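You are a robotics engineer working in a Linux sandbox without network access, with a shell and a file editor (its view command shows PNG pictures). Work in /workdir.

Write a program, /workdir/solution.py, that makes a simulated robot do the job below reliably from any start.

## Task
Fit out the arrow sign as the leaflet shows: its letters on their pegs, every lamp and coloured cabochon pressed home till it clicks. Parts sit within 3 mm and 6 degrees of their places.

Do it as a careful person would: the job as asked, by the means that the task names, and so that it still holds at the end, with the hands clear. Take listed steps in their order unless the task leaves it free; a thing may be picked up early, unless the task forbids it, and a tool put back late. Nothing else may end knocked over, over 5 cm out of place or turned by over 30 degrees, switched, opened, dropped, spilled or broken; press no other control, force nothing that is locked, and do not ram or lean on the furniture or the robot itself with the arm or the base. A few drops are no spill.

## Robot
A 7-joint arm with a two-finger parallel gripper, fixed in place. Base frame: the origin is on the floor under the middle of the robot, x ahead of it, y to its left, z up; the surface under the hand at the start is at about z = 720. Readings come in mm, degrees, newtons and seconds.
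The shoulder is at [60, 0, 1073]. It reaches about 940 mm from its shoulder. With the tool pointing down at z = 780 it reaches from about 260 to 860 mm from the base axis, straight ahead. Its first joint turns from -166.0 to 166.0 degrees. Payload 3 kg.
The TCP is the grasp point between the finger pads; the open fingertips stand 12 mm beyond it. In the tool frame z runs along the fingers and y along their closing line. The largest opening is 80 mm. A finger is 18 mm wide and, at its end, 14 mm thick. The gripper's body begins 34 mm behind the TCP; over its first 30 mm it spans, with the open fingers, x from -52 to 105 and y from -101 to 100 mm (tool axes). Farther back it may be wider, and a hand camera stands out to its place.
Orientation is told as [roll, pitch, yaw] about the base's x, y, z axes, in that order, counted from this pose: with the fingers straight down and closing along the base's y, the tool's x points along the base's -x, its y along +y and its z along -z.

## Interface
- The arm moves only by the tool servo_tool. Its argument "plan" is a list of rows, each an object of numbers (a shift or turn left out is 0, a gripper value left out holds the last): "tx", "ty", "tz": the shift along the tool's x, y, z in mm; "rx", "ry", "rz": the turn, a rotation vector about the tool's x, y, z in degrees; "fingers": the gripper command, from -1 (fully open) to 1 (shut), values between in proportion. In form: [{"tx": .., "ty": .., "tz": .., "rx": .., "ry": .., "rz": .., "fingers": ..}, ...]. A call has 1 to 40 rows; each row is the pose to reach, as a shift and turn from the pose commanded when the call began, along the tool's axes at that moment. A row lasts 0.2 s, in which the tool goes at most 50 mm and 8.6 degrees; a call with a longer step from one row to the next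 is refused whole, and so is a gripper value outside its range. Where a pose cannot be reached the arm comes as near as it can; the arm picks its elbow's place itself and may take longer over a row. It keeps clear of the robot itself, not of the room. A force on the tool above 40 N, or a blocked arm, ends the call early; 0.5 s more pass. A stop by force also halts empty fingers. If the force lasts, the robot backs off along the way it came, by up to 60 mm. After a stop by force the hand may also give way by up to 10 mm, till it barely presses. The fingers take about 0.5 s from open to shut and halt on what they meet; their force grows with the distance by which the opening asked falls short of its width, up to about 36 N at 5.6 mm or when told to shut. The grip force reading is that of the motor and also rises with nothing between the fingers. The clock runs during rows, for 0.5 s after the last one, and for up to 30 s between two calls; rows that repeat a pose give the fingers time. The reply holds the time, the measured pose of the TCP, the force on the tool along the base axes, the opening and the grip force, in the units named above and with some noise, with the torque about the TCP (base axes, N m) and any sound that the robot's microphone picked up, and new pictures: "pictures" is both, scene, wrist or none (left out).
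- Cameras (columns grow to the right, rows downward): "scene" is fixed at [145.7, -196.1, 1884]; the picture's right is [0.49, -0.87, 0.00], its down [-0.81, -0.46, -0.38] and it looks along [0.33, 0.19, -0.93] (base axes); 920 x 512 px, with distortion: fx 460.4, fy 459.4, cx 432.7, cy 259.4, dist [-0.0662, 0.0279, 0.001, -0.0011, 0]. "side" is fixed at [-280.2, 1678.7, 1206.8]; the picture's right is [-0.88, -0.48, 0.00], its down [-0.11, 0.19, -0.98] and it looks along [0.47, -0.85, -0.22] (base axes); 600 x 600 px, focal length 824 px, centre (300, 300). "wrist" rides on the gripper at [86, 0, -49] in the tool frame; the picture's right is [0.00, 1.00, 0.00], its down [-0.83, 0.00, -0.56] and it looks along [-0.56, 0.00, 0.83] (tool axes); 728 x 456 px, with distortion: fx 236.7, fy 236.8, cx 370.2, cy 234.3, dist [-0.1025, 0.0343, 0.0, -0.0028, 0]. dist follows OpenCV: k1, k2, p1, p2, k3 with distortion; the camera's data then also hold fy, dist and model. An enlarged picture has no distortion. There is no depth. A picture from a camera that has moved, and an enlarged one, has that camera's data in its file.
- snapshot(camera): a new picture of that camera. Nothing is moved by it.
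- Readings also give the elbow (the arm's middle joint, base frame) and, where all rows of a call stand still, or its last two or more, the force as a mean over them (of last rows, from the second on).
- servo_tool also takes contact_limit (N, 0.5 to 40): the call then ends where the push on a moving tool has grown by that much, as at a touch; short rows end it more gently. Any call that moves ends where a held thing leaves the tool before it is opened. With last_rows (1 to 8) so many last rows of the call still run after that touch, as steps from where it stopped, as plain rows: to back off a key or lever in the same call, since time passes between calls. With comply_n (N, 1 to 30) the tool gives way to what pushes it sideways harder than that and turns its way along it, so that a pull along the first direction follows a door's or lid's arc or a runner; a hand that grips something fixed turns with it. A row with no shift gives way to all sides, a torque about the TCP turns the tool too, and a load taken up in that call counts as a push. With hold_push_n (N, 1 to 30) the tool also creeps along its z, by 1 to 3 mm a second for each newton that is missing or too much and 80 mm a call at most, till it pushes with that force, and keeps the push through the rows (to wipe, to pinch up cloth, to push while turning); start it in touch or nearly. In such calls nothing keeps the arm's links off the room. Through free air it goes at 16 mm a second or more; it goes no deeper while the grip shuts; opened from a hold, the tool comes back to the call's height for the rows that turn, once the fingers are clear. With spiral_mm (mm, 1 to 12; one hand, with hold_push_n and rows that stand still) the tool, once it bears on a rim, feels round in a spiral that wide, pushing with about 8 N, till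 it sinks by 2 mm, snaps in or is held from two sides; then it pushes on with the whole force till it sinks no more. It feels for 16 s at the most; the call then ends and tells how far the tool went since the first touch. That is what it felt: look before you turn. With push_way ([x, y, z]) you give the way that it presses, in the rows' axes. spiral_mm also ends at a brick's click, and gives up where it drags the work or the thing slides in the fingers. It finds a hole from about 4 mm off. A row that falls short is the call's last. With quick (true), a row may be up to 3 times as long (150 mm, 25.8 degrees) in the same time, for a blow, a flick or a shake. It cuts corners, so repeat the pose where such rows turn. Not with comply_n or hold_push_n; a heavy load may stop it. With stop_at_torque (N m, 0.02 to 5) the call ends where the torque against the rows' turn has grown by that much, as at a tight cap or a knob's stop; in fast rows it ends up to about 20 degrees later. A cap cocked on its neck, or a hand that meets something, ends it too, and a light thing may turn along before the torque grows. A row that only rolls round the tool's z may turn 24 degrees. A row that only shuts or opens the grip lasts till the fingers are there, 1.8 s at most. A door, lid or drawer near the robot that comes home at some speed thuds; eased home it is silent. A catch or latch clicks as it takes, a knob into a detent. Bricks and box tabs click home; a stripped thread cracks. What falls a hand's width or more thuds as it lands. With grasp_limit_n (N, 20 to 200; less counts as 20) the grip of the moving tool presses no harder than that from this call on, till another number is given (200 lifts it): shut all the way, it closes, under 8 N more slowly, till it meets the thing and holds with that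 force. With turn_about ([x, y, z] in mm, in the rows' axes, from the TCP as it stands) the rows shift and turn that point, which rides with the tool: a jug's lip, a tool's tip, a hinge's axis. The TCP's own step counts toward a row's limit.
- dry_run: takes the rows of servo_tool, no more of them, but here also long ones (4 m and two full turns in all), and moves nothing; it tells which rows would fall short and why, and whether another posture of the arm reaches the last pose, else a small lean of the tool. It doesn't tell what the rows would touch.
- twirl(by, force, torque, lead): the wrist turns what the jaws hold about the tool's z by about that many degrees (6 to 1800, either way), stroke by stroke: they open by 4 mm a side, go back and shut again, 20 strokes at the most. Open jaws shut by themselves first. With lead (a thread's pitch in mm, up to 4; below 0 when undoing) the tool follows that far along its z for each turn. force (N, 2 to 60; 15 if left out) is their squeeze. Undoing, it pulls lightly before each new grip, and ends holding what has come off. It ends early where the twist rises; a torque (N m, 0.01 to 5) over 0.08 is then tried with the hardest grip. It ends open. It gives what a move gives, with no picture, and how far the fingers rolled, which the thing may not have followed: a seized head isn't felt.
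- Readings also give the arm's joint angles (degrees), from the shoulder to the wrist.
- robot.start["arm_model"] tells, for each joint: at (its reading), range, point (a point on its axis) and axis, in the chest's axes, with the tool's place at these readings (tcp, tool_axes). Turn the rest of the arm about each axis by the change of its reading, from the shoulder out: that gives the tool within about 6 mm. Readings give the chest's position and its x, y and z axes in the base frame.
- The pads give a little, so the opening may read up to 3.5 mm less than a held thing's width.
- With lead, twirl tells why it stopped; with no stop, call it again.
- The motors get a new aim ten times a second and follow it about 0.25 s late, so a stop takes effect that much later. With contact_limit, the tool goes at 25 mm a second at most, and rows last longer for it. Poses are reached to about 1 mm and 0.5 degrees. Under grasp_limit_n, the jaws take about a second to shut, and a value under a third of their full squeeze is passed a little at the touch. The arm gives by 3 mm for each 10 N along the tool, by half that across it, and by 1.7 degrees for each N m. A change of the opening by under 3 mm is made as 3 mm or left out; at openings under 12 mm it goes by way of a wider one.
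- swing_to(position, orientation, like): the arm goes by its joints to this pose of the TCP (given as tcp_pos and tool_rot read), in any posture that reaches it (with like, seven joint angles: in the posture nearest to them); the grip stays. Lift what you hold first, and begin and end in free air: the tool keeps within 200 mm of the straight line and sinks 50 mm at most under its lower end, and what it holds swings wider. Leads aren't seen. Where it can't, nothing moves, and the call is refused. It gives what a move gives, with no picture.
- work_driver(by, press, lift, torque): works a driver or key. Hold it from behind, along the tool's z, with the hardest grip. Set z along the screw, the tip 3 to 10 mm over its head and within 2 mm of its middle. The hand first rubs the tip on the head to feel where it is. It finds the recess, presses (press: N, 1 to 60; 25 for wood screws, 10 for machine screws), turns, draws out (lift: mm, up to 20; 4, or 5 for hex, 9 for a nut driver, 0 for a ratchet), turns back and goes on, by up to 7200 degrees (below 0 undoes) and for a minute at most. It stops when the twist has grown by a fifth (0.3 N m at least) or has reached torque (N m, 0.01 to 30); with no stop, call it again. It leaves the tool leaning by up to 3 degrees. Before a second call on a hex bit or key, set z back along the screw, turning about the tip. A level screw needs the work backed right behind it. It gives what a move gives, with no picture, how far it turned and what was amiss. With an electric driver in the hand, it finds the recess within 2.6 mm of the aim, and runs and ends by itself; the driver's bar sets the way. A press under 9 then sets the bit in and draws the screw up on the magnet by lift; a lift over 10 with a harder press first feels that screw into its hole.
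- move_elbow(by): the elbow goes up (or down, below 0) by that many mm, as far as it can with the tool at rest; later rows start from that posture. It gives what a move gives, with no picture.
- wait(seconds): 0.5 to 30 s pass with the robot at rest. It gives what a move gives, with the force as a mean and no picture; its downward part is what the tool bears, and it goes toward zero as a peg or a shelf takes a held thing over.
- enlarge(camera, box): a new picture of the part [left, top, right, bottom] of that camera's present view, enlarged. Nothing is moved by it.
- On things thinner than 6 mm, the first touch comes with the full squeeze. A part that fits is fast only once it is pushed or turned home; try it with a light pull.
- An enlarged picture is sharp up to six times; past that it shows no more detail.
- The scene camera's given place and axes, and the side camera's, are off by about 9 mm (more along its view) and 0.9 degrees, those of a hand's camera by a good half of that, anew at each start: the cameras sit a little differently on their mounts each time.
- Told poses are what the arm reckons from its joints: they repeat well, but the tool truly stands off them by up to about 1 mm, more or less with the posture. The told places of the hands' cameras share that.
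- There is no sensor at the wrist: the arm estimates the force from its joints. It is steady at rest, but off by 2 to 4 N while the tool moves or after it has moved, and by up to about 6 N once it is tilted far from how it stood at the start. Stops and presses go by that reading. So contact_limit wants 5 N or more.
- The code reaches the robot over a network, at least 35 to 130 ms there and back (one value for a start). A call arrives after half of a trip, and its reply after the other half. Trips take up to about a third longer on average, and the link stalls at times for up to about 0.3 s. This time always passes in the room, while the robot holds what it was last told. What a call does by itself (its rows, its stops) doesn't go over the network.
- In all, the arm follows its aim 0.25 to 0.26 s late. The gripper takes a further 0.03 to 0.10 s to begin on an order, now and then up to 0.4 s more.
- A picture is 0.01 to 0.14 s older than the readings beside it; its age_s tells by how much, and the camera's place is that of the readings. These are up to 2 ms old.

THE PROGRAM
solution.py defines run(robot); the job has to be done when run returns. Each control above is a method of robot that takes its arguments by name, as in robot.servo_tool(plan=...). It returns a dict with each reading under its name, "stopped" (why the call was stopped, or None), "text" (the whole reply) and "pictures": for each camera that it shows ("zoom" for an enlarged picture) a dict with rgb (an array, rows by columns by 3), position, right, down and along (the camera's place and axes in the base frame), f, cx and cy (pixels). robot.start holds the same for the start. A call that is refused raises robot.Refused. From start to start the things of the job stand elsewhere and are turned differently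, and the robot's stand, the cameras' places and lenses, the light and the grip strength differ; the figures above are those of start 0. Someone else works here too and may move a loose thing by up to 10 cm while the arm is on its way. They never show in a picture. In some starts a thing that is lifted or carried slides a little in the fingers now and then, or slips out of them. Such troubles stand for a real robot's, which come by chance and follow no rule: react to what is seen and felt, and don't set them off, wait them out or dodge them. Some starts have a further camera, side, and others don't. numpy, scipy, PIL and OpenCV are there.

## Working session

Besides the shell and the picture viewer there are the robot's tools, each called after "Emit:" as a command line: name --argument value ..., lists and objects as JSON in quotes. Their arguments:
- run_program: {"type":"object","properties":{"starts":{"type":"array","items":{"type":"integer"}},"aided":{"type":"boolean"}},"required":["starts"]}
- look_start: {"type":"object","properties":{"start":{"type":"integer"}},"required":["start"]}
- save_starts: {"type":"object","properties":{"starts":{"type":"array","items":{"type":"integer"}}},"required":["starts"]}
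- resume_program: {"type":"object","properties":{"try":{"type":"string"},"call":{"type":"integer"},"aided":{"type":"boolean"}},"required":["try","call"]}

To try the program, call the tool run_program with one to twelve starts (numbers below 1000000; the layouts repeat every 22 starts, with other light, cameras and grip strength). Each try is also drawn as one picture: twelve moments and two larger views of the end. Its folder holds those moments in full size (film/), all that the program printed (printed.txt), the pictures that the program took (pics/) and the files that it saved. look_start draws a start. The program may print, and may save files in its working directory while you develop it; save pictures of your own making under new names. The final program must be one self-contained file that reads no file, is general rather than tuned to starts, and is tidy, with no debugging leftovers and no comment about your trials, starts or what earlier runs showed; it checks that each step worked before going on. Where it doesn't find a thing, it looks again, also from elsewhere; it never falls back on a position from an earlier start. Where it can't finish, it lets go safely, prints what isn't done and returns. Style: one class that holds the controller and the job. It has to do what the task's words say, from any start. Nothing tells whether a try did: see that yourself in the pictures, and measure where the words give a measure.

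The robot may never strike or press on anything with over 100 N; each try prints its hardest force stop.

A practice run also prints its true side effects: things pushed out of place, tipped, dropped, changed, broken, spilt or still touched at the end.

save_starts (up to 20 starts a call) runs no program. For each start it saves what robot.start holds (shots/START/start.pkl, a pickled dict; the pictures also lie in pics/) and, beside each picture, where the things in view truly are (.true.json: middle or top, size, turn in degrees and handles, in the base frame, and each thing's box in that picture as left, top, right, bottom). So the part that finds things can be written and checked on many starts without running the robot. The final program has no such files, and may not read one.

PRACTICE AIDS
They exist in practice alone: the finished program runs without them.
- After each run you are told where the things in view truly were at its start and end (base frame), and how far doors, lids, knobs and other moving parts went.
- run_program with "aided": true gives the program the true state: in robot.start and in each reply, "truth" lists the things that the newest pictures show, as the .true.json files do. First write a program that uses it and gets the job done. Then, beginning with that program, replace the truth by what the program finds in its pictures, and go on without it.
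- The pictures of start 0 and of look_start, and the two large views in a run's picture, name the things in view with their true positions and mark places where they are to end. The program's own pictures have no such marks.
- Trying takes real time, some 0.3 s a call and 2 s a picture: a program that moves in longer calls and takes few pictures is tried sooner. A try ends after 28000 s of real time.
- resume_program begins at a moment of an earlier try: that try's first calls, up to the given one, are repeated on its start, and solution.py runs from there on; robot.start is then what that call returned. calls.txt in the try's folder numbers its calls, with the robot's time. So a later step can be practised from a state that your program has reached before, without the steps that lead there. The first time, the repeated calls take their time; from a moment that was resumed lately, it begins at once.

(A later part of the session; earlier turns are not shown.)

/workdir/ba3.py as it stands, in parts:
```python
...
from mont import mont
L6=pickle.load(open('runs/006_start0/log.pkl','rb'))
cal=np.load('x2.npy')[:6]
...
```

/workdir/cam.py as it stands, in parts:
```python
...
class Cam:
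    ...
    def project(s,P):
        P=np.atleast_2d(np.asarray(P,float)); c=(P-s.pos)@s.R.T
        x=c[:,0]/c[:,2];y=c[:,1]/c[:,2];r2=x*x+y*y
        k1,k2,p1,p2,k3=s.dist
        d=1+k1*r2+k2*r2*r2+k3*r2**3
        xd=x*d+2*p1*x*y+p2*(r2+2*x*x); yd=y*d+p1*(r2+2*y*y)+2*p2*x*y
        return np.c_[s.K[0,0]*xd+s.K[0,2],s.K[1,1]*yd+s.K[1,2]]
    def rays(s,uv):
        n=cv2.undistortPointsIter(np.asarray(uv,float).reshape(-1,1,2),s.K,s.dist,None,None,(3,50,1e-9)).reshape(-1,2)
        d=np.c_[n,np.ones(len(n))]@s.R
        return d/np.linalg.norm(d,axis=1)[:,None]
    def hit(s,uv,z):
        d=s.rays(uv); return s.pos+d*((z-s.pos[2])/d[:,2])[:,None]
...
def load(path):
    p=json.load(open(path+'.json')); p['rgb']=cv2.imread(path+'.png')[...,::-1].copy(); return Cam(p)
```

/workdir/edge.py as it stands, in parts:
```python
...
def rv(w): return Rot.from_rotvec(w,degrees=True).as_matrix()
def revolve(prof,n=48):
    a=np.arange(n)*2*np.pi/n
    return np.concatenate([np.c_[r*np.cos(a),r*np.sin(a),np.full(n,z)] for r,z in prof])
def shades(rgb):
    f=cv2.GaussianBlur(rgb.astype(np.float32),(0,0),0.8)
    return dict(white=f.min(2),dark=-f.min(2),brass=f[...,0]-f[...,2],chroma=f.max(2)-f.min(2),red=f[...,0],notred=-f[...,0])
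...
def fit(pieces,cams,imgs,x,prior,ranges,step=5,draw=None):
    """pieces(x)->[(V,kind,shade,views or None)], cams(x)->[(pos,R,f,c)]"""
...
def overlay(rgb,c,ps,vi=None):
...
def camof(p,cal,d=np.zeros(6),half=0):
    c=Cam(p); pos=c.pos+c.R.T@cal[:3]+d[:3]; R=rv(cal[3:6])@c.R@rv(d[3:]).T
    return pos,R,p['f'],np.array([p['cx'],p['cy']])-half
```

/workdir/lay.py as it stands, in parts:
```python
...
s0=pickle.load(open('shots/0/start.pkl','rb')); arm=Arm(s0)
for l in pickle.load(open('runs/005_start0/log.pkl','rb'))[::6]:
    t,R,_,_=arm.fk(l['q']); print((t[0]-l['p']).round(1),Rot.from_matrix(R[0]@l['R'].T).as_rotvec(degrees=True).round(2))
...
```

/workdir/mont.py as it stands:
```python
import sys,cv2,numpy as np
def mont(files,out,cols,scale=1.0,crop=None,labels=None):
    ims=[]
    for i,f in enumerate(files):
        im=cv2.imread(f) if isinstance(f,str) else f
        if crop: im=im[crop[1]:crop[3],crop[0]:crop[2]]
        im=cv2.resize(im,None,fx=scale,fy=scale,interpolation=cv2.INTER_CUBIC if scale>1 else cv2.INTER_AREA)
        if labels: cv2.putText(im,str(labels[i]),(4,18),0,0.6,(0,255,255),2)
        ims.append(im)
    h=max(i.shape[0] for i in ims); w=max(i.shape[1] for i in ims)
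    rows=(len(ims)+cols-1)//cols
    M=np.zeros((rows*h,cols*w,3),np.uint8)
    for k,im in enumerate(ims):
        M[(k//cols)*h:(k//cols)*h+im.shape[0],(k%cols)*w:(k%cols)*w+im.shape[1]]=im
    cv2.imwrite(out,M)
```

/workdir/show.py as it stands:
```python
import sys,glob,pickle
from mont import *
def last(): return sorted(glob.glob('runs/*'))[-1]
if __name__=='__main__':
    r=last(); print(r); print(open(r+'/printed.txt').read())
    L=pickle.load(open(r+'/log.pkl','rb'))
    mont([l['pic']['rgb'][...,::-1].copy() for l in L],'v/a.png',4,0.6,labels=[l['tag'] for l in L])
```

Emit:
resume_program --try "007_start0" --call 36

```text
start 0: the program ran to its end; ended at 99 s after 54 calls; force stops 0; side effects: none; picture: runs/009_start0/film.png
truly, at the start (base frame, mm): angled letter middle [803.0, 452.0, 726.0], turned -48.0 degrees; round letter middle [564.0, 561.0, 726.0], turned 72.0 degrees; crossed letter middle [678.0, 393.0, 726.0], turned 91.0 degrees; round letter middle [648.0, 260.0, 726.0], turned 74.0 degrees; plug-in lamp middle [297.0, 426.0, 730.0], turned 177.0 degrees; plug-in lamp middle [574.0, 491.0, 730.0], turned 179.0 degrees; plug-in lamp middle [512.0, 277.0, 730.0], turned 159.0 degrees; plug-in lamp middle [499.0, 466.0, 730.0], turned -169.0 degrees; plug-in lamp middle [461.0, 433.0, 730.0], turned 82.0 degrees; plug-in lamp middle [653.0, 68.0, 730.0], turned 115.0 degrees; plug-in lamp middle [271.0, 196.0, 730.0], turned -155.0 degrees; plug-in lamp middle [377.0, 529.0, 730.0], turned 129.0 degrees; cabochon middle [324.0, -113.0, 744.0], turned -157.0 degrees; cabochon middle [501.0, -264.0, 744.0], turned 160.0 degrees; cabochon middle [629.0, -212.0, 744.0], turned 76.0 degrees; cabochon middle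 [366.0, -280.0, 744.0], turned -107.0 degrees
truly, at the end (base frame, mm): angled letter middle [803.0, 452.0, 726.0], turned -48.0 degrees; round letter middle [564.0, 561.0, 726.0], turned 72.0 degrees; crossed letter middle [678.0, 393.0, 726.0], turned 91.0 degrees; round letter middle [648.0, 260.0, 726.0], turned 74.0 degrees; plug-in lamp middle [297.0, 426.0, 730.0], turned 177.0 degrees; plug-in lamp middle [574.0, 491.0, 730.0], turned 179.0 degrees; plug-in lamp middle [512.0, 277.0, 730.0], turned 159.0 degrees; plug-in lamp middle [525.0, 205.0, 772.0], turned 75.0 degrees; plug-in lamp middle [461.0, 433.0, 730.0], turned 82.0 degrees; plug-in lamp middle [653.0, 68.0, 730.0], turned 115.0 degrees; plug-in lamp middle [271.0, 196.0, 730.0], turned -155.0 degrees; plug-in lamp middle [377.0, 529.0, 730.0], turned 129.0 degrees; cabochon middle [324.0, -113.0, 744.0], turned -157.0 degrees; cabochon middle [525.0, 205.0, 776.0], turned 161.0 degrees; cabochon middle [629.0, -212.0, 744.0], turned 76.0 degrees; cabochon middle [366.0, -280.0, 744.0], turned -107.0 degrees
 the row's line, as far along as the tool got"]
   h [ 0.4 -0.2  1.1]
t 77.2 err [ 0.   0.  -0.1] [0. 0. 0.] F [-1.4, 2.3, -4.0] w 59.6 0.0 q [ 21  27   3 134  -4  20  27] None ['mean force: [-1.42, 2.09, -3.83]']
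t 83.2 err [ 0.1  0.5 10.4] [-0.   0.   0.1] F [-2.9, -0.2, -0.4] w 0.0 25.4 q [ 20  21   4 135  -3  24  26] stopped in row 5: the force on the tool changed by as much as was asked; the commanded pose now lies on the row's line, as far along as the tool got ['heard: snap', "stopped in row 5: the force on the tool changed by as much as was asked; the commanded pose now lies on the row's line, as far along as the tool got"]
   h [ 0.  -0.5 62.1]
t 84.2 err [0.1 0.  1. ] [0. 0. 0.] F [-3.0, -0.4, 1.6] w 0.0 25.4 q [ 20  21   4 135  -3  24  26] None []
   h [ 0.1 -0.5 62.1]
t 85.2 err [0. 0. 1.] [-0.  -0.1 -0. ] F [-3.9, -0.8, 4.2] w 0.0 25.4 q [ 20  21   4 135  -3  24  26] None []
   h [ 0.1 -0.5 62.1]
t 86.2 err [0.1 0.  1. ] [0. 0. 0.] F [-4.8, -1.2, 6.5] w 0.0 26.0 q [ 20  21   4 135  -3  24  26] None []
   h [ 0.2 -0.5 62.1]
t 87.3 err [0. 0. 1.] [-0.  -0.  -0.1] F [-5.6, -2.0, 8.9] w 0.0 25.9 q [ 20  21   4 135  -3  24  26] None []
   h [ 0.2 -0.5 62.1]
t 88.3 err [ 0.1 -0.1  1. ] [0. 0. 0.] F [-6.2, -2.0, 10.7] w 0.0 25.8 q [ 20  21   4 135  -3  24  26] None []
   h [ 0.3 -0.6 62.1]
t 89.3 err [0.2 0.  0.9] [0. 0. 0.] F [-7.3, -2.5, 13.6] w 0.0 25.2 q [ 20  21   4 135  -3  24  26] None []
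   h [ 0.5 -0.6 62. ]
t 90.3 err [-0.2  0.   1. ] [0. 0. 0.] F [-8.6, -2.8, 16.7] w 0.0 25.6 q [ 20  21   4 135  -3  24  26] None []
   h [ 0.3 -0.6 62. ]
t 91.3 err [0.1 0.  1. ] [0. 0. 0.] F [-8.6, -3.2, 18.4] w 0.0 25.3 q [ 20  21   4 135  -3  24  26] None []
   h [ 0.4 -0.6 62. ]
t 92.3 err [0. 0. 1.] [0. 0. 0.] F [-9.7, -3.3, 21.0] w 0.0 25.7 q [ 20  21   4 135  -3  24  26] None []
   h [ 0.4 -0.6 62. ]
t 93.3 err [0.1 0.1 1. ] [0. 0. 0.] F [-10.4, -3.7, 23.3] w 0.0 26.1 q [ 20  21   4 135  -3  24  26] None []
   h [ 0.5 -0.5 62. ]
t 94.3 err [0.1 0.  1. ] [0. 0. 0.] F [-11.4, -4.1, 25.7] w 0.0 25.6 q [ 20  21   4 135  -3  24  26] None []
   h [ 0.6 -0.5 62. ]
t 95.4 err [0.1 0.1 1. ] [ 0.1 -0.1 -0. ] F [-9.9, -3.2, 27.3] w 0.0 25.3 q [ 20  21   4 135  -3  24  26] None []
   h [ 0.7 -0.4 62. ]
t 96.4 err [0. 0. 1.] [0. 0. 0.] F [-10.6, -3.4, 29.7] w 0.0 25.5 q [ 20  22   4 135  -3  24  26] None []
   h [ 0.7 -0.4 62. ]
t 97.4 err [0.1 0.1 1. ] [-0.  -0.1  0. ] F [-11.3, -3.6, 31.9] w 0.0 25.6 q [ 20  22   4 135  -3  24  26] None []
   h [ 0.8 -0.3 62. ]
```

```bash
cd /workdir; python3 show.py | sed 's/ q \[.*\] None/ /; s/mean force/mf/; s/err .* F/F/' | cut -c1-320
```

```text
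runs/009_start0
['stopped', 'text', 'time', 'tcp_pos', 'tool_rot', 'force', 'ft_torque', 'width', 'gripper_force', 'joint angles', 'elbow', 'chest position', 'chest axes', '6.00 times; it has an f, cx and cy of its own', 'pictures', 'arm_model']
t 49.1 F [-4.1, 0.8, 13.4] w 0.0 28.6  []
   h [ 1.1  0.5 40.3]
t 50.1 F [-3.2, 0.1, 15.7] w 0.0 28.6  []
   h [ 1.2  1.3 40.1]
t 51.1 F [-2.9, 0.8, 17.9] w 0.0 27.8  []
   h [ 1.4  1.  40. ]
t 52.2 F [-2.5, 0.7, 20.2] w 0.0 28.2  []
   h [ 2.2  1.  39.6]
t 53.2 F [-5.8, -0.5, 21.2] w 0.0 27.7  ['heard: snap']
   h [ 0.6  0.7 39.1]
t 54.2 F [-6.5, -0.9, 23.8] w 0.0 28.1  []
   h [ 0.6  0.7 39.1]
t 55.2 F [-7.4, -1.1, 25.8] w 0.0 28.1  []
   h [ 0.7  0.7 39. ]
t 56.2 F [-8.2, -1.7, 28.5] w 0.0 28.7  []
   h [ 0.7  0.7 39. ]
t 57.2 F [-8.9, -1.9, 30.6] w 0.0 28.0  []
   h [ 0.8  0.8 39. ]
t 67.0 F [-2.3, 2.3, -2.9] w 41.6 35.9  ['mf: [-2.23, 2.26, -2.74]']
[-0.67414051  0.15439454 25.89886285] [-0.67414051  0.         25.89886285]
t 75.9 F [-1.7, 2.1, -3.5] w 41.6 35.9 q [ 21  26   3 134  -4  20  27] stopped in row 8: the force on the tool changed by as much as was asked; the commanded pose now lies on the row's line, as far along as the tool got ["stopped in row 8: the force on the tool changed by as much as was asked; the commanded pose now li
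   h [ 0.4 -0.2  1.1]
t 77.2 F [-1.4, 2.3, -4.0] w 59.6 0.0  ['mf: [-1.42, 2.09, -3.83]']
t 83.2 F [-2.9, -0.2, -0.4] w 0.0 25.4 q [ 20  21   4 135  -3  24  26] stopped in row 5: the force on the tool changed by as much as was asked; the commanded pose now lies on the row's line, as far along as the tool got ['heard: snap', "stopped in row 5: the force on the tool changed by as much as was asked; the comman
   h [ 0.  -0.5 62.1]
t 84.2 F [-3.0, -0.4, 1.6] w 0.0 25.4  []
   h [ 0.1 -0.5 62.1]
t 85.2 F [-3.9, -0.8, 4.2] w 0.0 25.4  []
   h [ 0.1 -0.5 62.1]
t 86.2 F [-4.8, -1.2, 6.5] w 0.0 26.0  []
   h [ 0.2 -0.5 62.1]
t 87.3 F [-5.6, -2.0, 8.9] w 0.0 25.9  []
   h [ 0.2 -0.5 62.1]
t 88.3 F [-6.2, -2.0, 10.7] w 0.0 25.8  []
   h [ 0.3 -0.6 62.1]
t 89.3 F [-7.3, -2.5, 13.6] w 0.0 25.2  []
   h [ 0.5 -0.6 62. ]
t 90.3 F [-8.6, -2.8, 16.7] w 0.0 25.6  []
   h [ 0.3 -0.6 62. ]
t 91.3 F [-8.6, -3.2, 18.4] w 0.0 25.3  []
   h [ 0.4 -0.6 62. ]
t 92.3 F [-9.7, -3.3, 21.0] w 0.0 25.7  []
   h [ 0.4 -0.6 62. ]
t 93.3 F [-10.4, -3.7, 23.3] w 0.0 26.1  []
   h [ 0.5 -0.5 62. ]
t 94.3 F [-11.4, -4.1, 25.7] w 0.0 25.6  []
   h [ 0.6 -0.5 62. ]
t 95.4 F [-9.9, -3.2, 27.3] w 0.0 25.3  []
   h [ 0.7 -0.4 62. ]
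t 96.4 F [-10.6, -3.4, 29.7] w 0.0 25.5  []
   h [ 0.7 -0.4 62. ]
t 97.4 F [-11.3, -3.6, 31.9] w 0.0 25.6  []
   h [ 0.8 -0.3 62. ]
```

View /workdir/v/a.png

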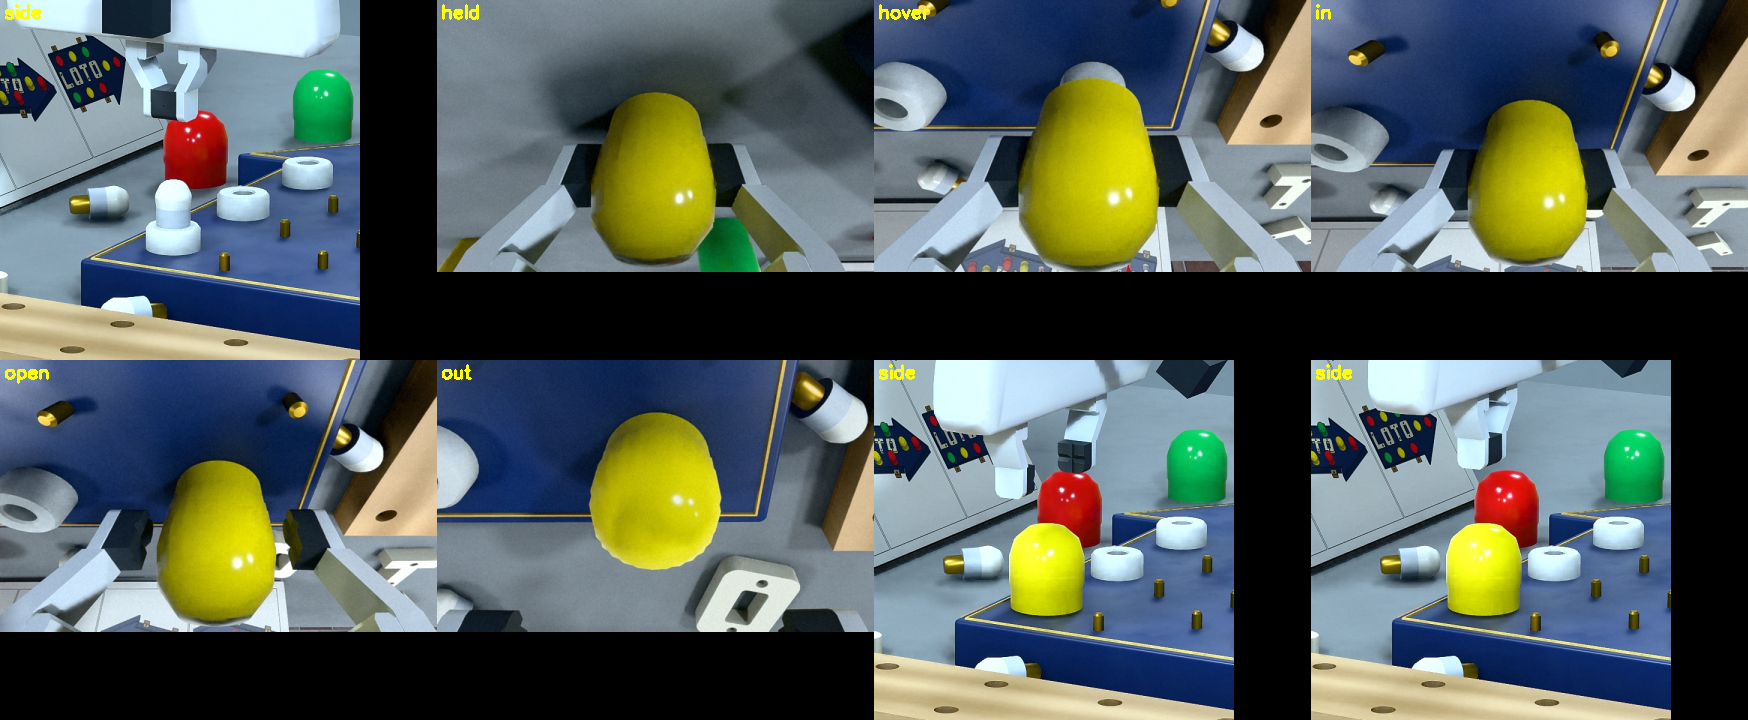

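```bash
cd /workdir; cat > ba4.py <<'E'
from edge import *
from mont import mont
L5=pickle.load(open('runs/005_start0/log.pkl','rb')); L6=pickle.load(open('runs/006_start0/log.pkl','rb'))
x2=np.load('x2.npy'); cal=x2[:6]; o=x2[6:9]; M=rv([0,0,x2[9]])
L=[l for l in L5 if l['box']]+[L6[i] for i in (15,17,19,21,23)]
imgs=[shades(l['pic']['rgb']) for l in L]
for im,l in zip(imgs,L):
    f=cv2.GaussianBlur(l['pic']['rgb'].astype(np.float32),(0,0),.8); im['blue']=f[...,2]-f[...,0]
cams=lambda x:[camof(l['pic'],cal,half=0.5) for l in L]
def arrow(t,s,n,w,tip,z,inset=0):
    P=np.array([(t,-s),(n,-s),(n,-w),(tip,0),(n,w),(n,s),(t,s)],float)
    d=np.roll(P,-1,0)-P; d/=np.linalg.norm(d,axis=1)[:,None]; nr=np.c_[-d[:,1],d[:,0]]; a=nr+np.roll(nr,1,0)
    P=P+inset*a/(1+(nr*np.roll(nr,1,0)).sum(1))[:,None]
    return np.c_[P,np.full(7,z)]
def dense(P,k=12): return np.concatenate([a+(b-a)*np.arange(k)[:,None]/k for a,b in zip(P,np.roll(P,-1,0))])
W=lambda P:P@M.T+o
import edge
def pieces(x):
    return [(W(arrow(*x[:6],-x[6])),'loop','brass',None),(W(arrow(*x[:6],x[6])),'loop','blue',None)]
x0=np.array([-45,99,231,135,394,.5,1]); 
x,sd,A,r=fit(pieces,cams,imgs,x0,lambda x:(x-x0)/5,[5,3,2,1,.7,.5,.4]); print('gold',x.round(2))
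outs=[overlay(L[0]['pic']['rgb'],cams(x)[0],pieces(x))]
def rack(x):
    u0,u1,v0,v1,z,r,hu,hv,du,dv=x
    return [(W(np.array([(u0,v0,z),(u1,v0,z),(u1,v1,z),(u0,v1,z)])),'loop','red',None)]+[(W(revolve([(r,z)],24)+[hu+a*du,hv+b*dv,0]),'loop','notred',None) for a in (-.5,.5) for b in (-1.5,-.5,.5,1.5)]
x0=np.array([-188,-91,-125,135,-12,6.5,-139.4,5,54,70])
x,sd,A,r=fit(rack,cams,imgs,x0,lambda x:(x-x0)/5,[5,3,2,1,.7,.5,.4]); print('rack',x.round(2))
def calc(l):
    c=Cam(l['pic']); cc=camof(l['pic'],cal); c.pos,c.R=cc[0],cc[1]; c.K[:2,2]-=.5; return c
def ortho(c,u0,u1,v0,v1,z,res):
    U,V=np.meshgrid(np.arange(u0,u1,res),np.arange(v1,v0,-res)); uv=c.project(W(np.c_[U.ravel(),V.ravel(),np.full(U.size,z)])).reshape(*U.shape,2).astype(np.float32)
    im=cv2.remap(c.rgb,uv[...,0],uv[...,1],cv2.INTER_CUBIC)[...,::-1].copy()
    for u in range(int(np.ceil(u0/50)*50),u1,50): cv2.line(im,(int((u-u0)/res),0),(int((u-u0)/res),9999),(0,255,255),1); cv2.putText(im,str(u),(int((u-u0)/res)+2,12),0,.4,(0,0,255))
    for v in range(int(np.ceil(v0/50)*50),v1,50): cv2.line(im,(0,int((v1-v)/res)),(9999,int((v1-v)/res)),(0,255,255),1); cv2.putText(im,str(v),(2,int((v1-v)/res)-2),0,.4,(0,0,255))
    return im
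cv2.imwrite('v/a.png',np.vstack([ortho(calc(L5[0]),-220,450,-170,300,0,0.55)]))
def tri(a):
    A=np.zeros((3,3));b=np.zeros(3)
    for c,uv in a:
        d=c.rays([uv])[0];Q=np.eye(3)-np.outer(d,d);A+=Q;b+=Q@c.pos
    return ((np.linalg.solve(A,b)-o)@M).round(1)
sc=load_=__import__('cam').load('shots/0/pics/000_scene'); sd_=__import__('cam').load('shots/0/pics/000_side')
for c,n in ((sc,'scene'),(sd_,'side')):
    T=[t for t in __import__('json').load(open(f'shots/0/pics/000_{n}.true.json'))['things'] if 'box' in t]
    obj=np.array([t['centre'] for t in T]); uv=np.array([[(t['box'][0]+t['box'][2])/2,(t['box'][1]+t['box'][3])/2] for t in T])-.5
    ok,r,t=cv2.solvePnP(obj,uv,c.K,c.dist,cv2.Rodrigues(c.R)[0],(-c.R@c.pos)[:,None].copy(),True); c.R=cv2.Rodrigues(r)[0]; c.pos=(-c.R.T@t)[:,0]
for a,b in [((411,94),(148,221)),((561,160),(254,200)),((391,195),(206,346))]: print(tri([(sc,a),(sd_,b)]))
print(((sc.hit([[391,195],[519,254]],720)-o)@M).round(),((sd_.hit([[206,346],[166,332]],720)-o)@M).round())
print('table',((sc.hit([[338,94],[685,260],[590,500]],720)-o)@M).round(),((sd_.hit([[324,446]],720)-o)@M).round())
E
python3 ba4.py
```

```text
n 966 med 0.264
gold [-4.4010e+01  9.8760e+01  2.3120e+02  1.3635e+02  3.9359e+02  1.1000e-01
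  1.0900e+00]
n 651 med 0.124
rack [-186.9   -92.83 -125.03  135.01  -12.12    6.58 -139.9     4.71   54.1
   70.11]
[-69.2 408.8 232.9]
[350.3 402.  243.1]
[-62.  261.3 -33.8]
[[-57. 253. -30.]
 [355. 271. -30.]] [[-64. 266. -30.]
 [-12. 415. -30.]]
table [[-423.  498.  -30.]
 [ 771.  493.  -30.]
 [ 771. -204.  -30.]] [[-431. -207.  -30.]]
```

View /workdir/v/a.png

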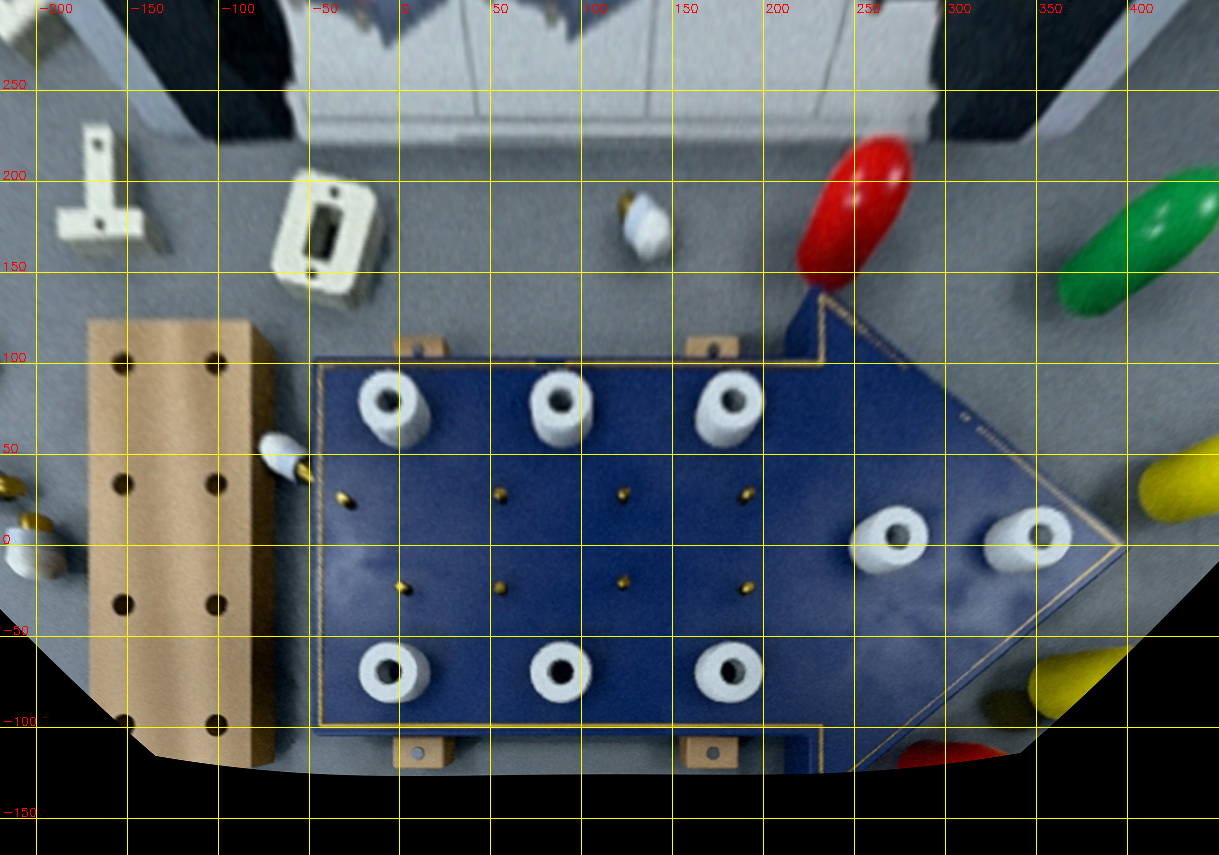

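```bash
cd /workdir; ls; cat cam.py edge.py kin.py dev.py
```

```text
__pycache__
ba0.py
ba1.py
ba2.py
ba3.py
ba4.py
cal0.npy
cam.py
dev.py
edge.py
kin.py
lay.pkl
lay.py
mont.py
pics
runs
shots
show.py
solution.py
start0
stats.py
v
x1.npy
x2.npy
import numpy as np, cv2, json, pickle
class Cam:
    def __init__(s,p):
        s.pos=np.array(p['position'],float)
        s.R=np.array([p['right'],p['down'],p['along']],float)
        u,_,vt=np.linalg.svd(s.R); s.R=u@vt
        s.K=np.array([[p['f'],0,p['cx']],[0,p.get('fy',p['f']),p['cy']],[0,0,1]],float)
        s.dist=np.array(p.get('dist',[0]*5),float)
        s.rgb=p.get('rgb')
    def project(s,P):
        P=np.atleast_2d(np.asarray(P,float)); c=(P-s.pos)@s.R.T
        x=c[:,0]/c[:,2];y=c[:,1]/c[:,2];r2=x*x+y*y
        k1,k2,p1,p2,k3=s.dist
        d=1+k1*r2+k2*r2*r2+k3*r2**3
        xd=x*d+2*p1*x*y+p2*(r2+2*x*x); yd=y*d+p1*(r2+2*y*y)+2*p2*x*y
        return np.c_[s.K[0,0]*xd+s.K[0,2],s.K[1,1]*yd+s.K[1,2]]
    def rays(s,uv):
        n=cv2.undistortPointsIter(np.asarray(uv,float).reshape(-1,1,2),s.K,s.dist,None,None,(3,50,1e-9)).reshape(-1,2)
        d=np.c_[n,np.ones(len(n))]@s.R
        return d/np.linalg.norm(d,axis=1)[:,None]
    def hit(s,uv,z):
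        d=s.rays(uv); return s.pos+d*((z-s.pos[2])/d[:,2])[:,None]
    def ortho(s,x0,x1,y0,y1,z,res=1.0):
        # rows: x decreasing, cols: y decreasing
        xs=np.arange(x1,x0,-res); ys=np.arange(y1,y0,-res)
        X,Y=np.meshgrid(xs,ys,indexing='ij')
        uv=s.project(np.c_[X.ravel(),Y.ravel(),np.full(X.size,z)]).reshape(*X.shape,2).astype(np.float32)
        return cv2.remap(s.rgb,uv[...,0],uv[...,1],cv2.INTER_CUBIC)
def load(path):
    p=json.load(open(path+'.json')); p['rgb']=cv2.imread(path+'.png')[...,::-1].copy(); return Cam(p)
import numpy as np, cv2, pickle
from scipy.spatial.transform import Rotation as Rot
from scipy.optimize import least_squares
from cam import Cam
def rv(w): return Rot.from_rotvec(w,degrees=True).as_matrix()
def revolve(prof,n=48):
    a=np.arange(n)*2*np.pi/n
    return np.concatenate([np.c_[r*np.cos(a),r*np.sin(a),np.full(n,z)] for r,z in prof])
def shades(rgb):
    f=cv2.GaussianBlur(rgb.astype(np.float32),(0,0),0.8)
    return dict(white=f.min(2),dark=-f.min(2),brass=f[...,0]-f[...,2],chroma=f.max(2)-f.min(2),red=f[...,0],notred=-f[...,0])
def proj(c,P):
    q=(P-c[0])@c[1].T
    return q[:,:2]/np.maximum(q[:,2:],1)*c[2]+c[3], q[:,2]
def samples(uv,kind,step=5):
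    if kind=='hull': idx=cv2.convexHull(uv.astype(np.float32),returnPoints=False)[:,0]
    else: idx=np.arange(len(uv))
    a=uv[idx]; b=np.roll(a,-1,0); l=np.linalg.norm(b-a,axis=1)+1e-9
    area=np.sum(a[:,0]*b[:,1]-a[:,1]*b[:,0])
    cum=np.r_[0,np.cumsum(l)]; n=int(np.clip(cum[-1]/step,8,400))
    s=(np.arange(n)+.5)*cum[-1]/n; k=np.searchsorted(cum,s)-1
    t=(s-cum[k])/l[k]; d=(b-a)[k]/l[k,None]
    nr=np.c_[d[:,1],-d[:,0]]*np.sign(area)
    return idx[k],np.roll(idx,-1)[k],t,nr
def search(img,u,nr,rng,thr=4):
    s=np.arange(-rng-1,rng+1.01,0.5)
    g=(u[:,None]+nr[:,None]*s[None,:,None]).astype(np.float32)
    pr=cv2.remap(img,g[...,0],g[...,1],cv2.INTER_LINEAR,borderMode=cv2.BORDER_REPLICATE)
    gr=pr[:,:-2]-pr[:,2:]; s=s[1:-1]
    k=np.argmax(gr*np.exp(-0.5*(s/rng)**2),1); r=np.arange(len(u))
    for _ in range(2):
        k=np.clip(k,1,len(s)-2); k=k+np.argmax(np.c_[gr[r,k-1],gr[r,k],gr[r,k+1]],1)-1
    ok=(k>1)&(k<len(s)-2); k=np.clip(k,2,len(s)-3)
    a,b,c=gr[r,k-2],gr[r,k],gr[r,k+2]
    off=s[k]+np.clip(0.5*(a-c)/np.minimum(a-2*b+c,-1e-6),-1,1)
    h,w=img.shape
    ok&=(b>thr)&(u[:,0]>3)&(u[:,1]>3)&(u[:,0]<w-4)&(u[:,1]<h-4)
    return off,ok
def fit(pieces,cams,imgs,x,prior,ranges,step=5,draw=None):
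    """pieces(x)->[(V,kind,shade,views or None)], cams(x)->[(pos,R,f,c)]"""
    for rng in ranges:
        A=[]; ps=pieces(x); cs=cams(x); off0=np.cumsum([0]+[len(p[0]) for p in ps])
        for vi,c in enumerate(cs):
            I=[];J=[];T=[];N=[];M=[];D=[];PI=[]
            for pi,(V,kind,shade,views) in enumerate(ps):
                if views is not None and vi not in views: continue
                uv,z=proj(c,V)
                if z.min()<15: continue
                i,j,t,nr=samples(uv,kind,step); 
                zz=1/((1-t)/z[i]+t/z[j]); u=uv[i]*(1-t)[:,None]+uv[j]*t[:,None]; t=t*zz/z[j]
                o,ok=search(imgs[vi][shade],u,nr,max(1.5,rng*c[2]/np.median(z)))
                I+=[i[ok]+off0[pi]];J+=[j[ok]+off0[pi]];T+=[t[ok]];N+=[nr[ok]];M+=[(u+nr*o[:,None])[ok]];D+=[zz[ok]];PI+=[np.full(ok.sum(),pi)]
            A.append([np.concatenate(a) for a in (I,J,T,N,M,D,PI)] if I else None)
        def res(x):
            V=np.concatenate([p[0] for p in pieces(x)]); out=[]
            for a,c in zip(A,cams(x)):
                if a is None: continue
                i,j,t,n,m,z,_=a
                out.append(((proj(c,V[i]*(1-t)[:,None]+V[j]*t[:,None])[0]-m)*n).sum(1))
            return np.concatenate(out)
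        for it in range(3):
            r=res(x); p=prior(x); E=np.eye(len(x))*1e-3
            Jm=np.array([(res(x+e)-r) for e in E]).T*1e3; Jp=np.array([(prior(x+e)-p) for e in E]).T*1e3
            for _ in range(4):
                rr=r if _==0 else r+Jm@dx
                sc=max(0.4,1.5*np.median(np.abs(rr))); w=1/(1+(rr/sc)**2)**2/ max(sc,1)**2
                H=(Jm.T*w)@Jm+Jp.T@Jp; dx=-np.linalg.solve(H,(Jm.T*w)@r+Jp.T@p)
            x=x+dx
    r=res(x); print('n',len(r),'med',np.median(np.abs(r)).round(3))
    return x,np.sqrt(np.diag(np.linalg.inv(H))),A,r
def overlay(rgb,c,ps,vi=None):
    im=rgb[...,::-1].copy()
    for V,kind,sh,views in ps:
        if views is not None and vi not in views: continue
        uv,z=proj(c,V)
        if z.min()<15: continue
        if kind=='hull': uv=cv2.convexHull(uv.astype(np.float32))[:,0]
        cv2.polylines(im,[np.round(np.clip(uv,-9999,9999)*16).astype(np.int32)],True,(0,0,255),1,cv2.LINE_AA,4)
    return im
def camof(p,cal,d=np.zeros(6),half=0):
    c=Cam(p); pos=c.pos+c.R.T@cal[:3]+d[:3]; R=rv(cal[3:6])@c.R@rv(d[3:]).T
    return pos,R,p['f'],np.array([p['cx'],p['cy']])-half
import numpy as np, pickle
from scipy.spatial.transform import Rotation as Rot
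R0=np.diag([-1.,1,-1])
def rv(w): return Rot.from_rotvec(w,degrees=True).as_matrix()
def hand(yaw,tilt=0): return rv([0,0,yaw])@R0@rv([0,tilt,0])
class Arm:
    def __init__(s,start):
        m=start['arm_model']; c=np.array(start['chest position']); A=np.array(start['chest axes']).T
        s.at=np.array(m['at']); s.lo,s.hi=np.array(m['range']).T
        s.pt=np.array(m['point'])@A.T+c; ax=np.array(m['axis'])@A.T; s.ax=ax/np.linalg.norm(ax,axis=1)[:,None]
        s.tcp=A@np.array(m['tcp'])+c; u,_,vt=np.linalg.svd(A@np.array(m['tool_axes']).T); s.R=u@vt
        s.K=np.array([[[0,-z,y],[z,0,-x],[-y,x,0]] for x,y,z in s.ax]); s.K2=s.K@s.K
    def fk(s,q):
        q=np.atleast_2d(q); a=np.radians(q-s.at)[...,None,None]
        E=np.eye(3)+np.sin(a)*s.K+(1-np.cos(a))*s.K2
        R=np.tile(np.eye(3),(len(q),1,1)); t=np.zeros((len(q),3)); P=[];X=[]
        for j in range(7):
            p=R@s.pt[j]+t; P.append(p); X.append(R@s.ax[j])
            R=R@E[:,j]; t=p-R@s.pt[j]
        return R@s.tcp+t,R@s.R,np.stack(P,1),np.stack(X,1)
    def ik(s,p,R,q,n=40,margin=3,home=None):
        q=np.array(np.atleast_2d(q),float)
        mid=(s.lo+s.hi)/2; half=(s.hi-s.lo)/2
        for it in range(n):
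            t,Q,P,X=s.fk(q)
            e=np.c_[(p-t)/200,Rot.from_matrix(R@Q.transpose(0,2,1)).as_rotvec()]
            J=np.concatenate([np.cross(X,t[:,None]-P)/200,X],2).transpose(0,2,1)
            d=(q-mid)/half
            w=1/(1+30*d**16); Jw=J*w[:,None]
            Ji=Jw.transpose(0,2,1)@np.linalg.inv(Jw@J.transpose(0,2,1)+1e-3*np.eye(6))
            g=-(d**7*0.6+np.radians(q)*[0,0,.1,0,.03,0,0]) if it<n-8 else 0*d
            dq=g+(Ji@(e-(J@g[...,None])[...,0])[...,None])[...,0]
            dq*=np.minimum(1,0.4/np.abs(dq).max(1,initial=1e-9))[:,None]
            q=np.clip(q+np.degrees(dq),s.lo+margin,s.hi-margin)
        t,Q,P,X=s.fk(q)
        err=np.linalg.norm(p-t,axis=-1)+200*Rot.from_matrix(R@Q.transpose(0,2,1)).magnitude()
        return q,err
import numpy as np, cv2, pickle, time, os
from scipy.spatial.transform import Rotation as Rot
R0=np.diag([-1.,1,-1])
def rot(roll,pitch,yaw): return Rot.from_euler('xyz',[roll,pitch,yaw],degrees=True).as_matrix()@R0
def ori(yaw,tilt=0):
    return rot(0,0,yaw)@Rot.from_euler('y',tilt,degrees=True).as_matrix()
class Dev:
    def __init__(s,robot):
        s.robot=robot; s.take(robot.start); s.log=[]
    def take(s,r):
        s.r=r; s.p=np.array(r['tcp_pos']); s.R=rot(*r['tool_rot']); return r
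    def go(s,p=None,R=None,f=None,step=40,turn=8,hold=0,say=True,**kw):
        p=s.p if p is None else np.array(p,float); R=s.R if R is None else R
        d=s.R.T@(p-s.p); w=Rot.from_matrix(s.R.T@R).as_rotvec(degrees=True)
        n=int(max(1,np.ceil(np.linalg.norm(d)/step),np.ceil(np.linalg.norm(w)/turn)))
        rows=[dict(zip(['tx','ty','tz','rx','ry','rz'],map(float,np.r_[d,w]*min(k,n)/n))) for k in range(1,n+1+hold)]
        if f is not None:
            for r in rows: r['fingers']=f
        r=s.take(s.robot.servo_tool(plan=rows,**kw))
        if say: print('t %.1f'%r['time'],'err',(s.p-p).round(1),Rot.from_matrix(s.R@R.T).as_rotvec(degrees=True).round(2),'F',r['force'],'w',r['width'],r['gripper_force'],'q',np.round(r['joint angles']).astype(int),r['stopped'],
            [l for l in r['text'].split('\n') if l.split(':')[0] not in ('time','tcp_pos','tool_rot','force','ft_torque','width','gripper_force','joint angles','elbow','chest position','chest axes',"joints allow a turn about the tool's z of")])
        return r
    def shot(s,cam='wrist',box=None,tag=''):
        if box is None: p=s.robot.snapshot(camera=cam)['pictures'][cam]
        else: p=s.robot.enlarge(camera=cam,box=[int(b) for b in box])['pictures']['zoom']
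        s.log.append(dict(pic=p,cam=cam,box=box,p=s.p.copy(),R=s.R.copy(),q=s.r['joint angles'],w=s.r['width'],tag=tag)); return p
    def save(s,name='log.pkl'): pickle.dump(s.log,open(name,'wb'))
    def zoom(s,P,size,tag='',cal=np.array([3.22,2.81,15.88,0.47,0.01,-0.15])):
        from cam import Cam
        w=s.robot.start['pictures']['wrist']; c=Cam(w)
        R00=rot(*s.robot.start['tool_rot']); p00=np.array(s.robot.start['tcp_pos'])
        c.pos=s.p+s.R@R00.T@(c.pos-p00); c.R=c.R@R00@s.R.T
        c.pos=c.pos+c.R.T@cal[:3]; c.R=Rot.from_rotvec(cal[3:6],degrees=True).as_matrix()@c.R
        u=c.project(P)[0]; dep=(np.array(P)-c.pos)@c.R[2]
        h=max(38,size/2*236.7/dep); wv=h*728/456
        x=np.clip(u[0],wv,728-wv); y=np.clip(u[1],h,456-h)
        return s.shot(box=[x-wv,y-h,x+wv,y+h],tag=tag)
    def swing(s,p,R,like=None):
        from kin import Arm
        if not hasattr(s,'arm'): s.arm=Arm(s.robot.start)
        q0=np.array(s.r['joint angles'])
        if like is None:
            az=np.degrees(np.arctan2(p[1],p[0]-60))
            seeds=np.array([[az+a,20,-a,120,b,60,c] for a in (0,-30,30) for b in (-70,0,70) for c in (-160,-50,60)],float)
            q,e=s.arm.ik(np.array(p,float),R,seeds)
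            d=(q-(s.arm.lo+s.arm.hi)/2)/((s.arm.hi-s.arm.lo)/2)
            c=e*10+(d**6).sum(1)+(q[:,2]/100)**2; like=q[c.argmin()]; print('ik',like.round(),e[c.argmin()].round(2))
        e=Rot.from_matrix(R@R0).as_euler('xyz',degrees=True)
        r=s.take(s.robot.swing_to(position=list(map(float,p)),orientation=list(map(float,e)),like=list(map(float,like))))
        print('swing t',r['time'],(s.p-p).round(1),Rot.from_matrix(s.R@R.T).as_rotvec(degrees=True).round(2),np.round(r['joint angles']),r['stopped'],r['text'].split('\n')[-3:-2])
```

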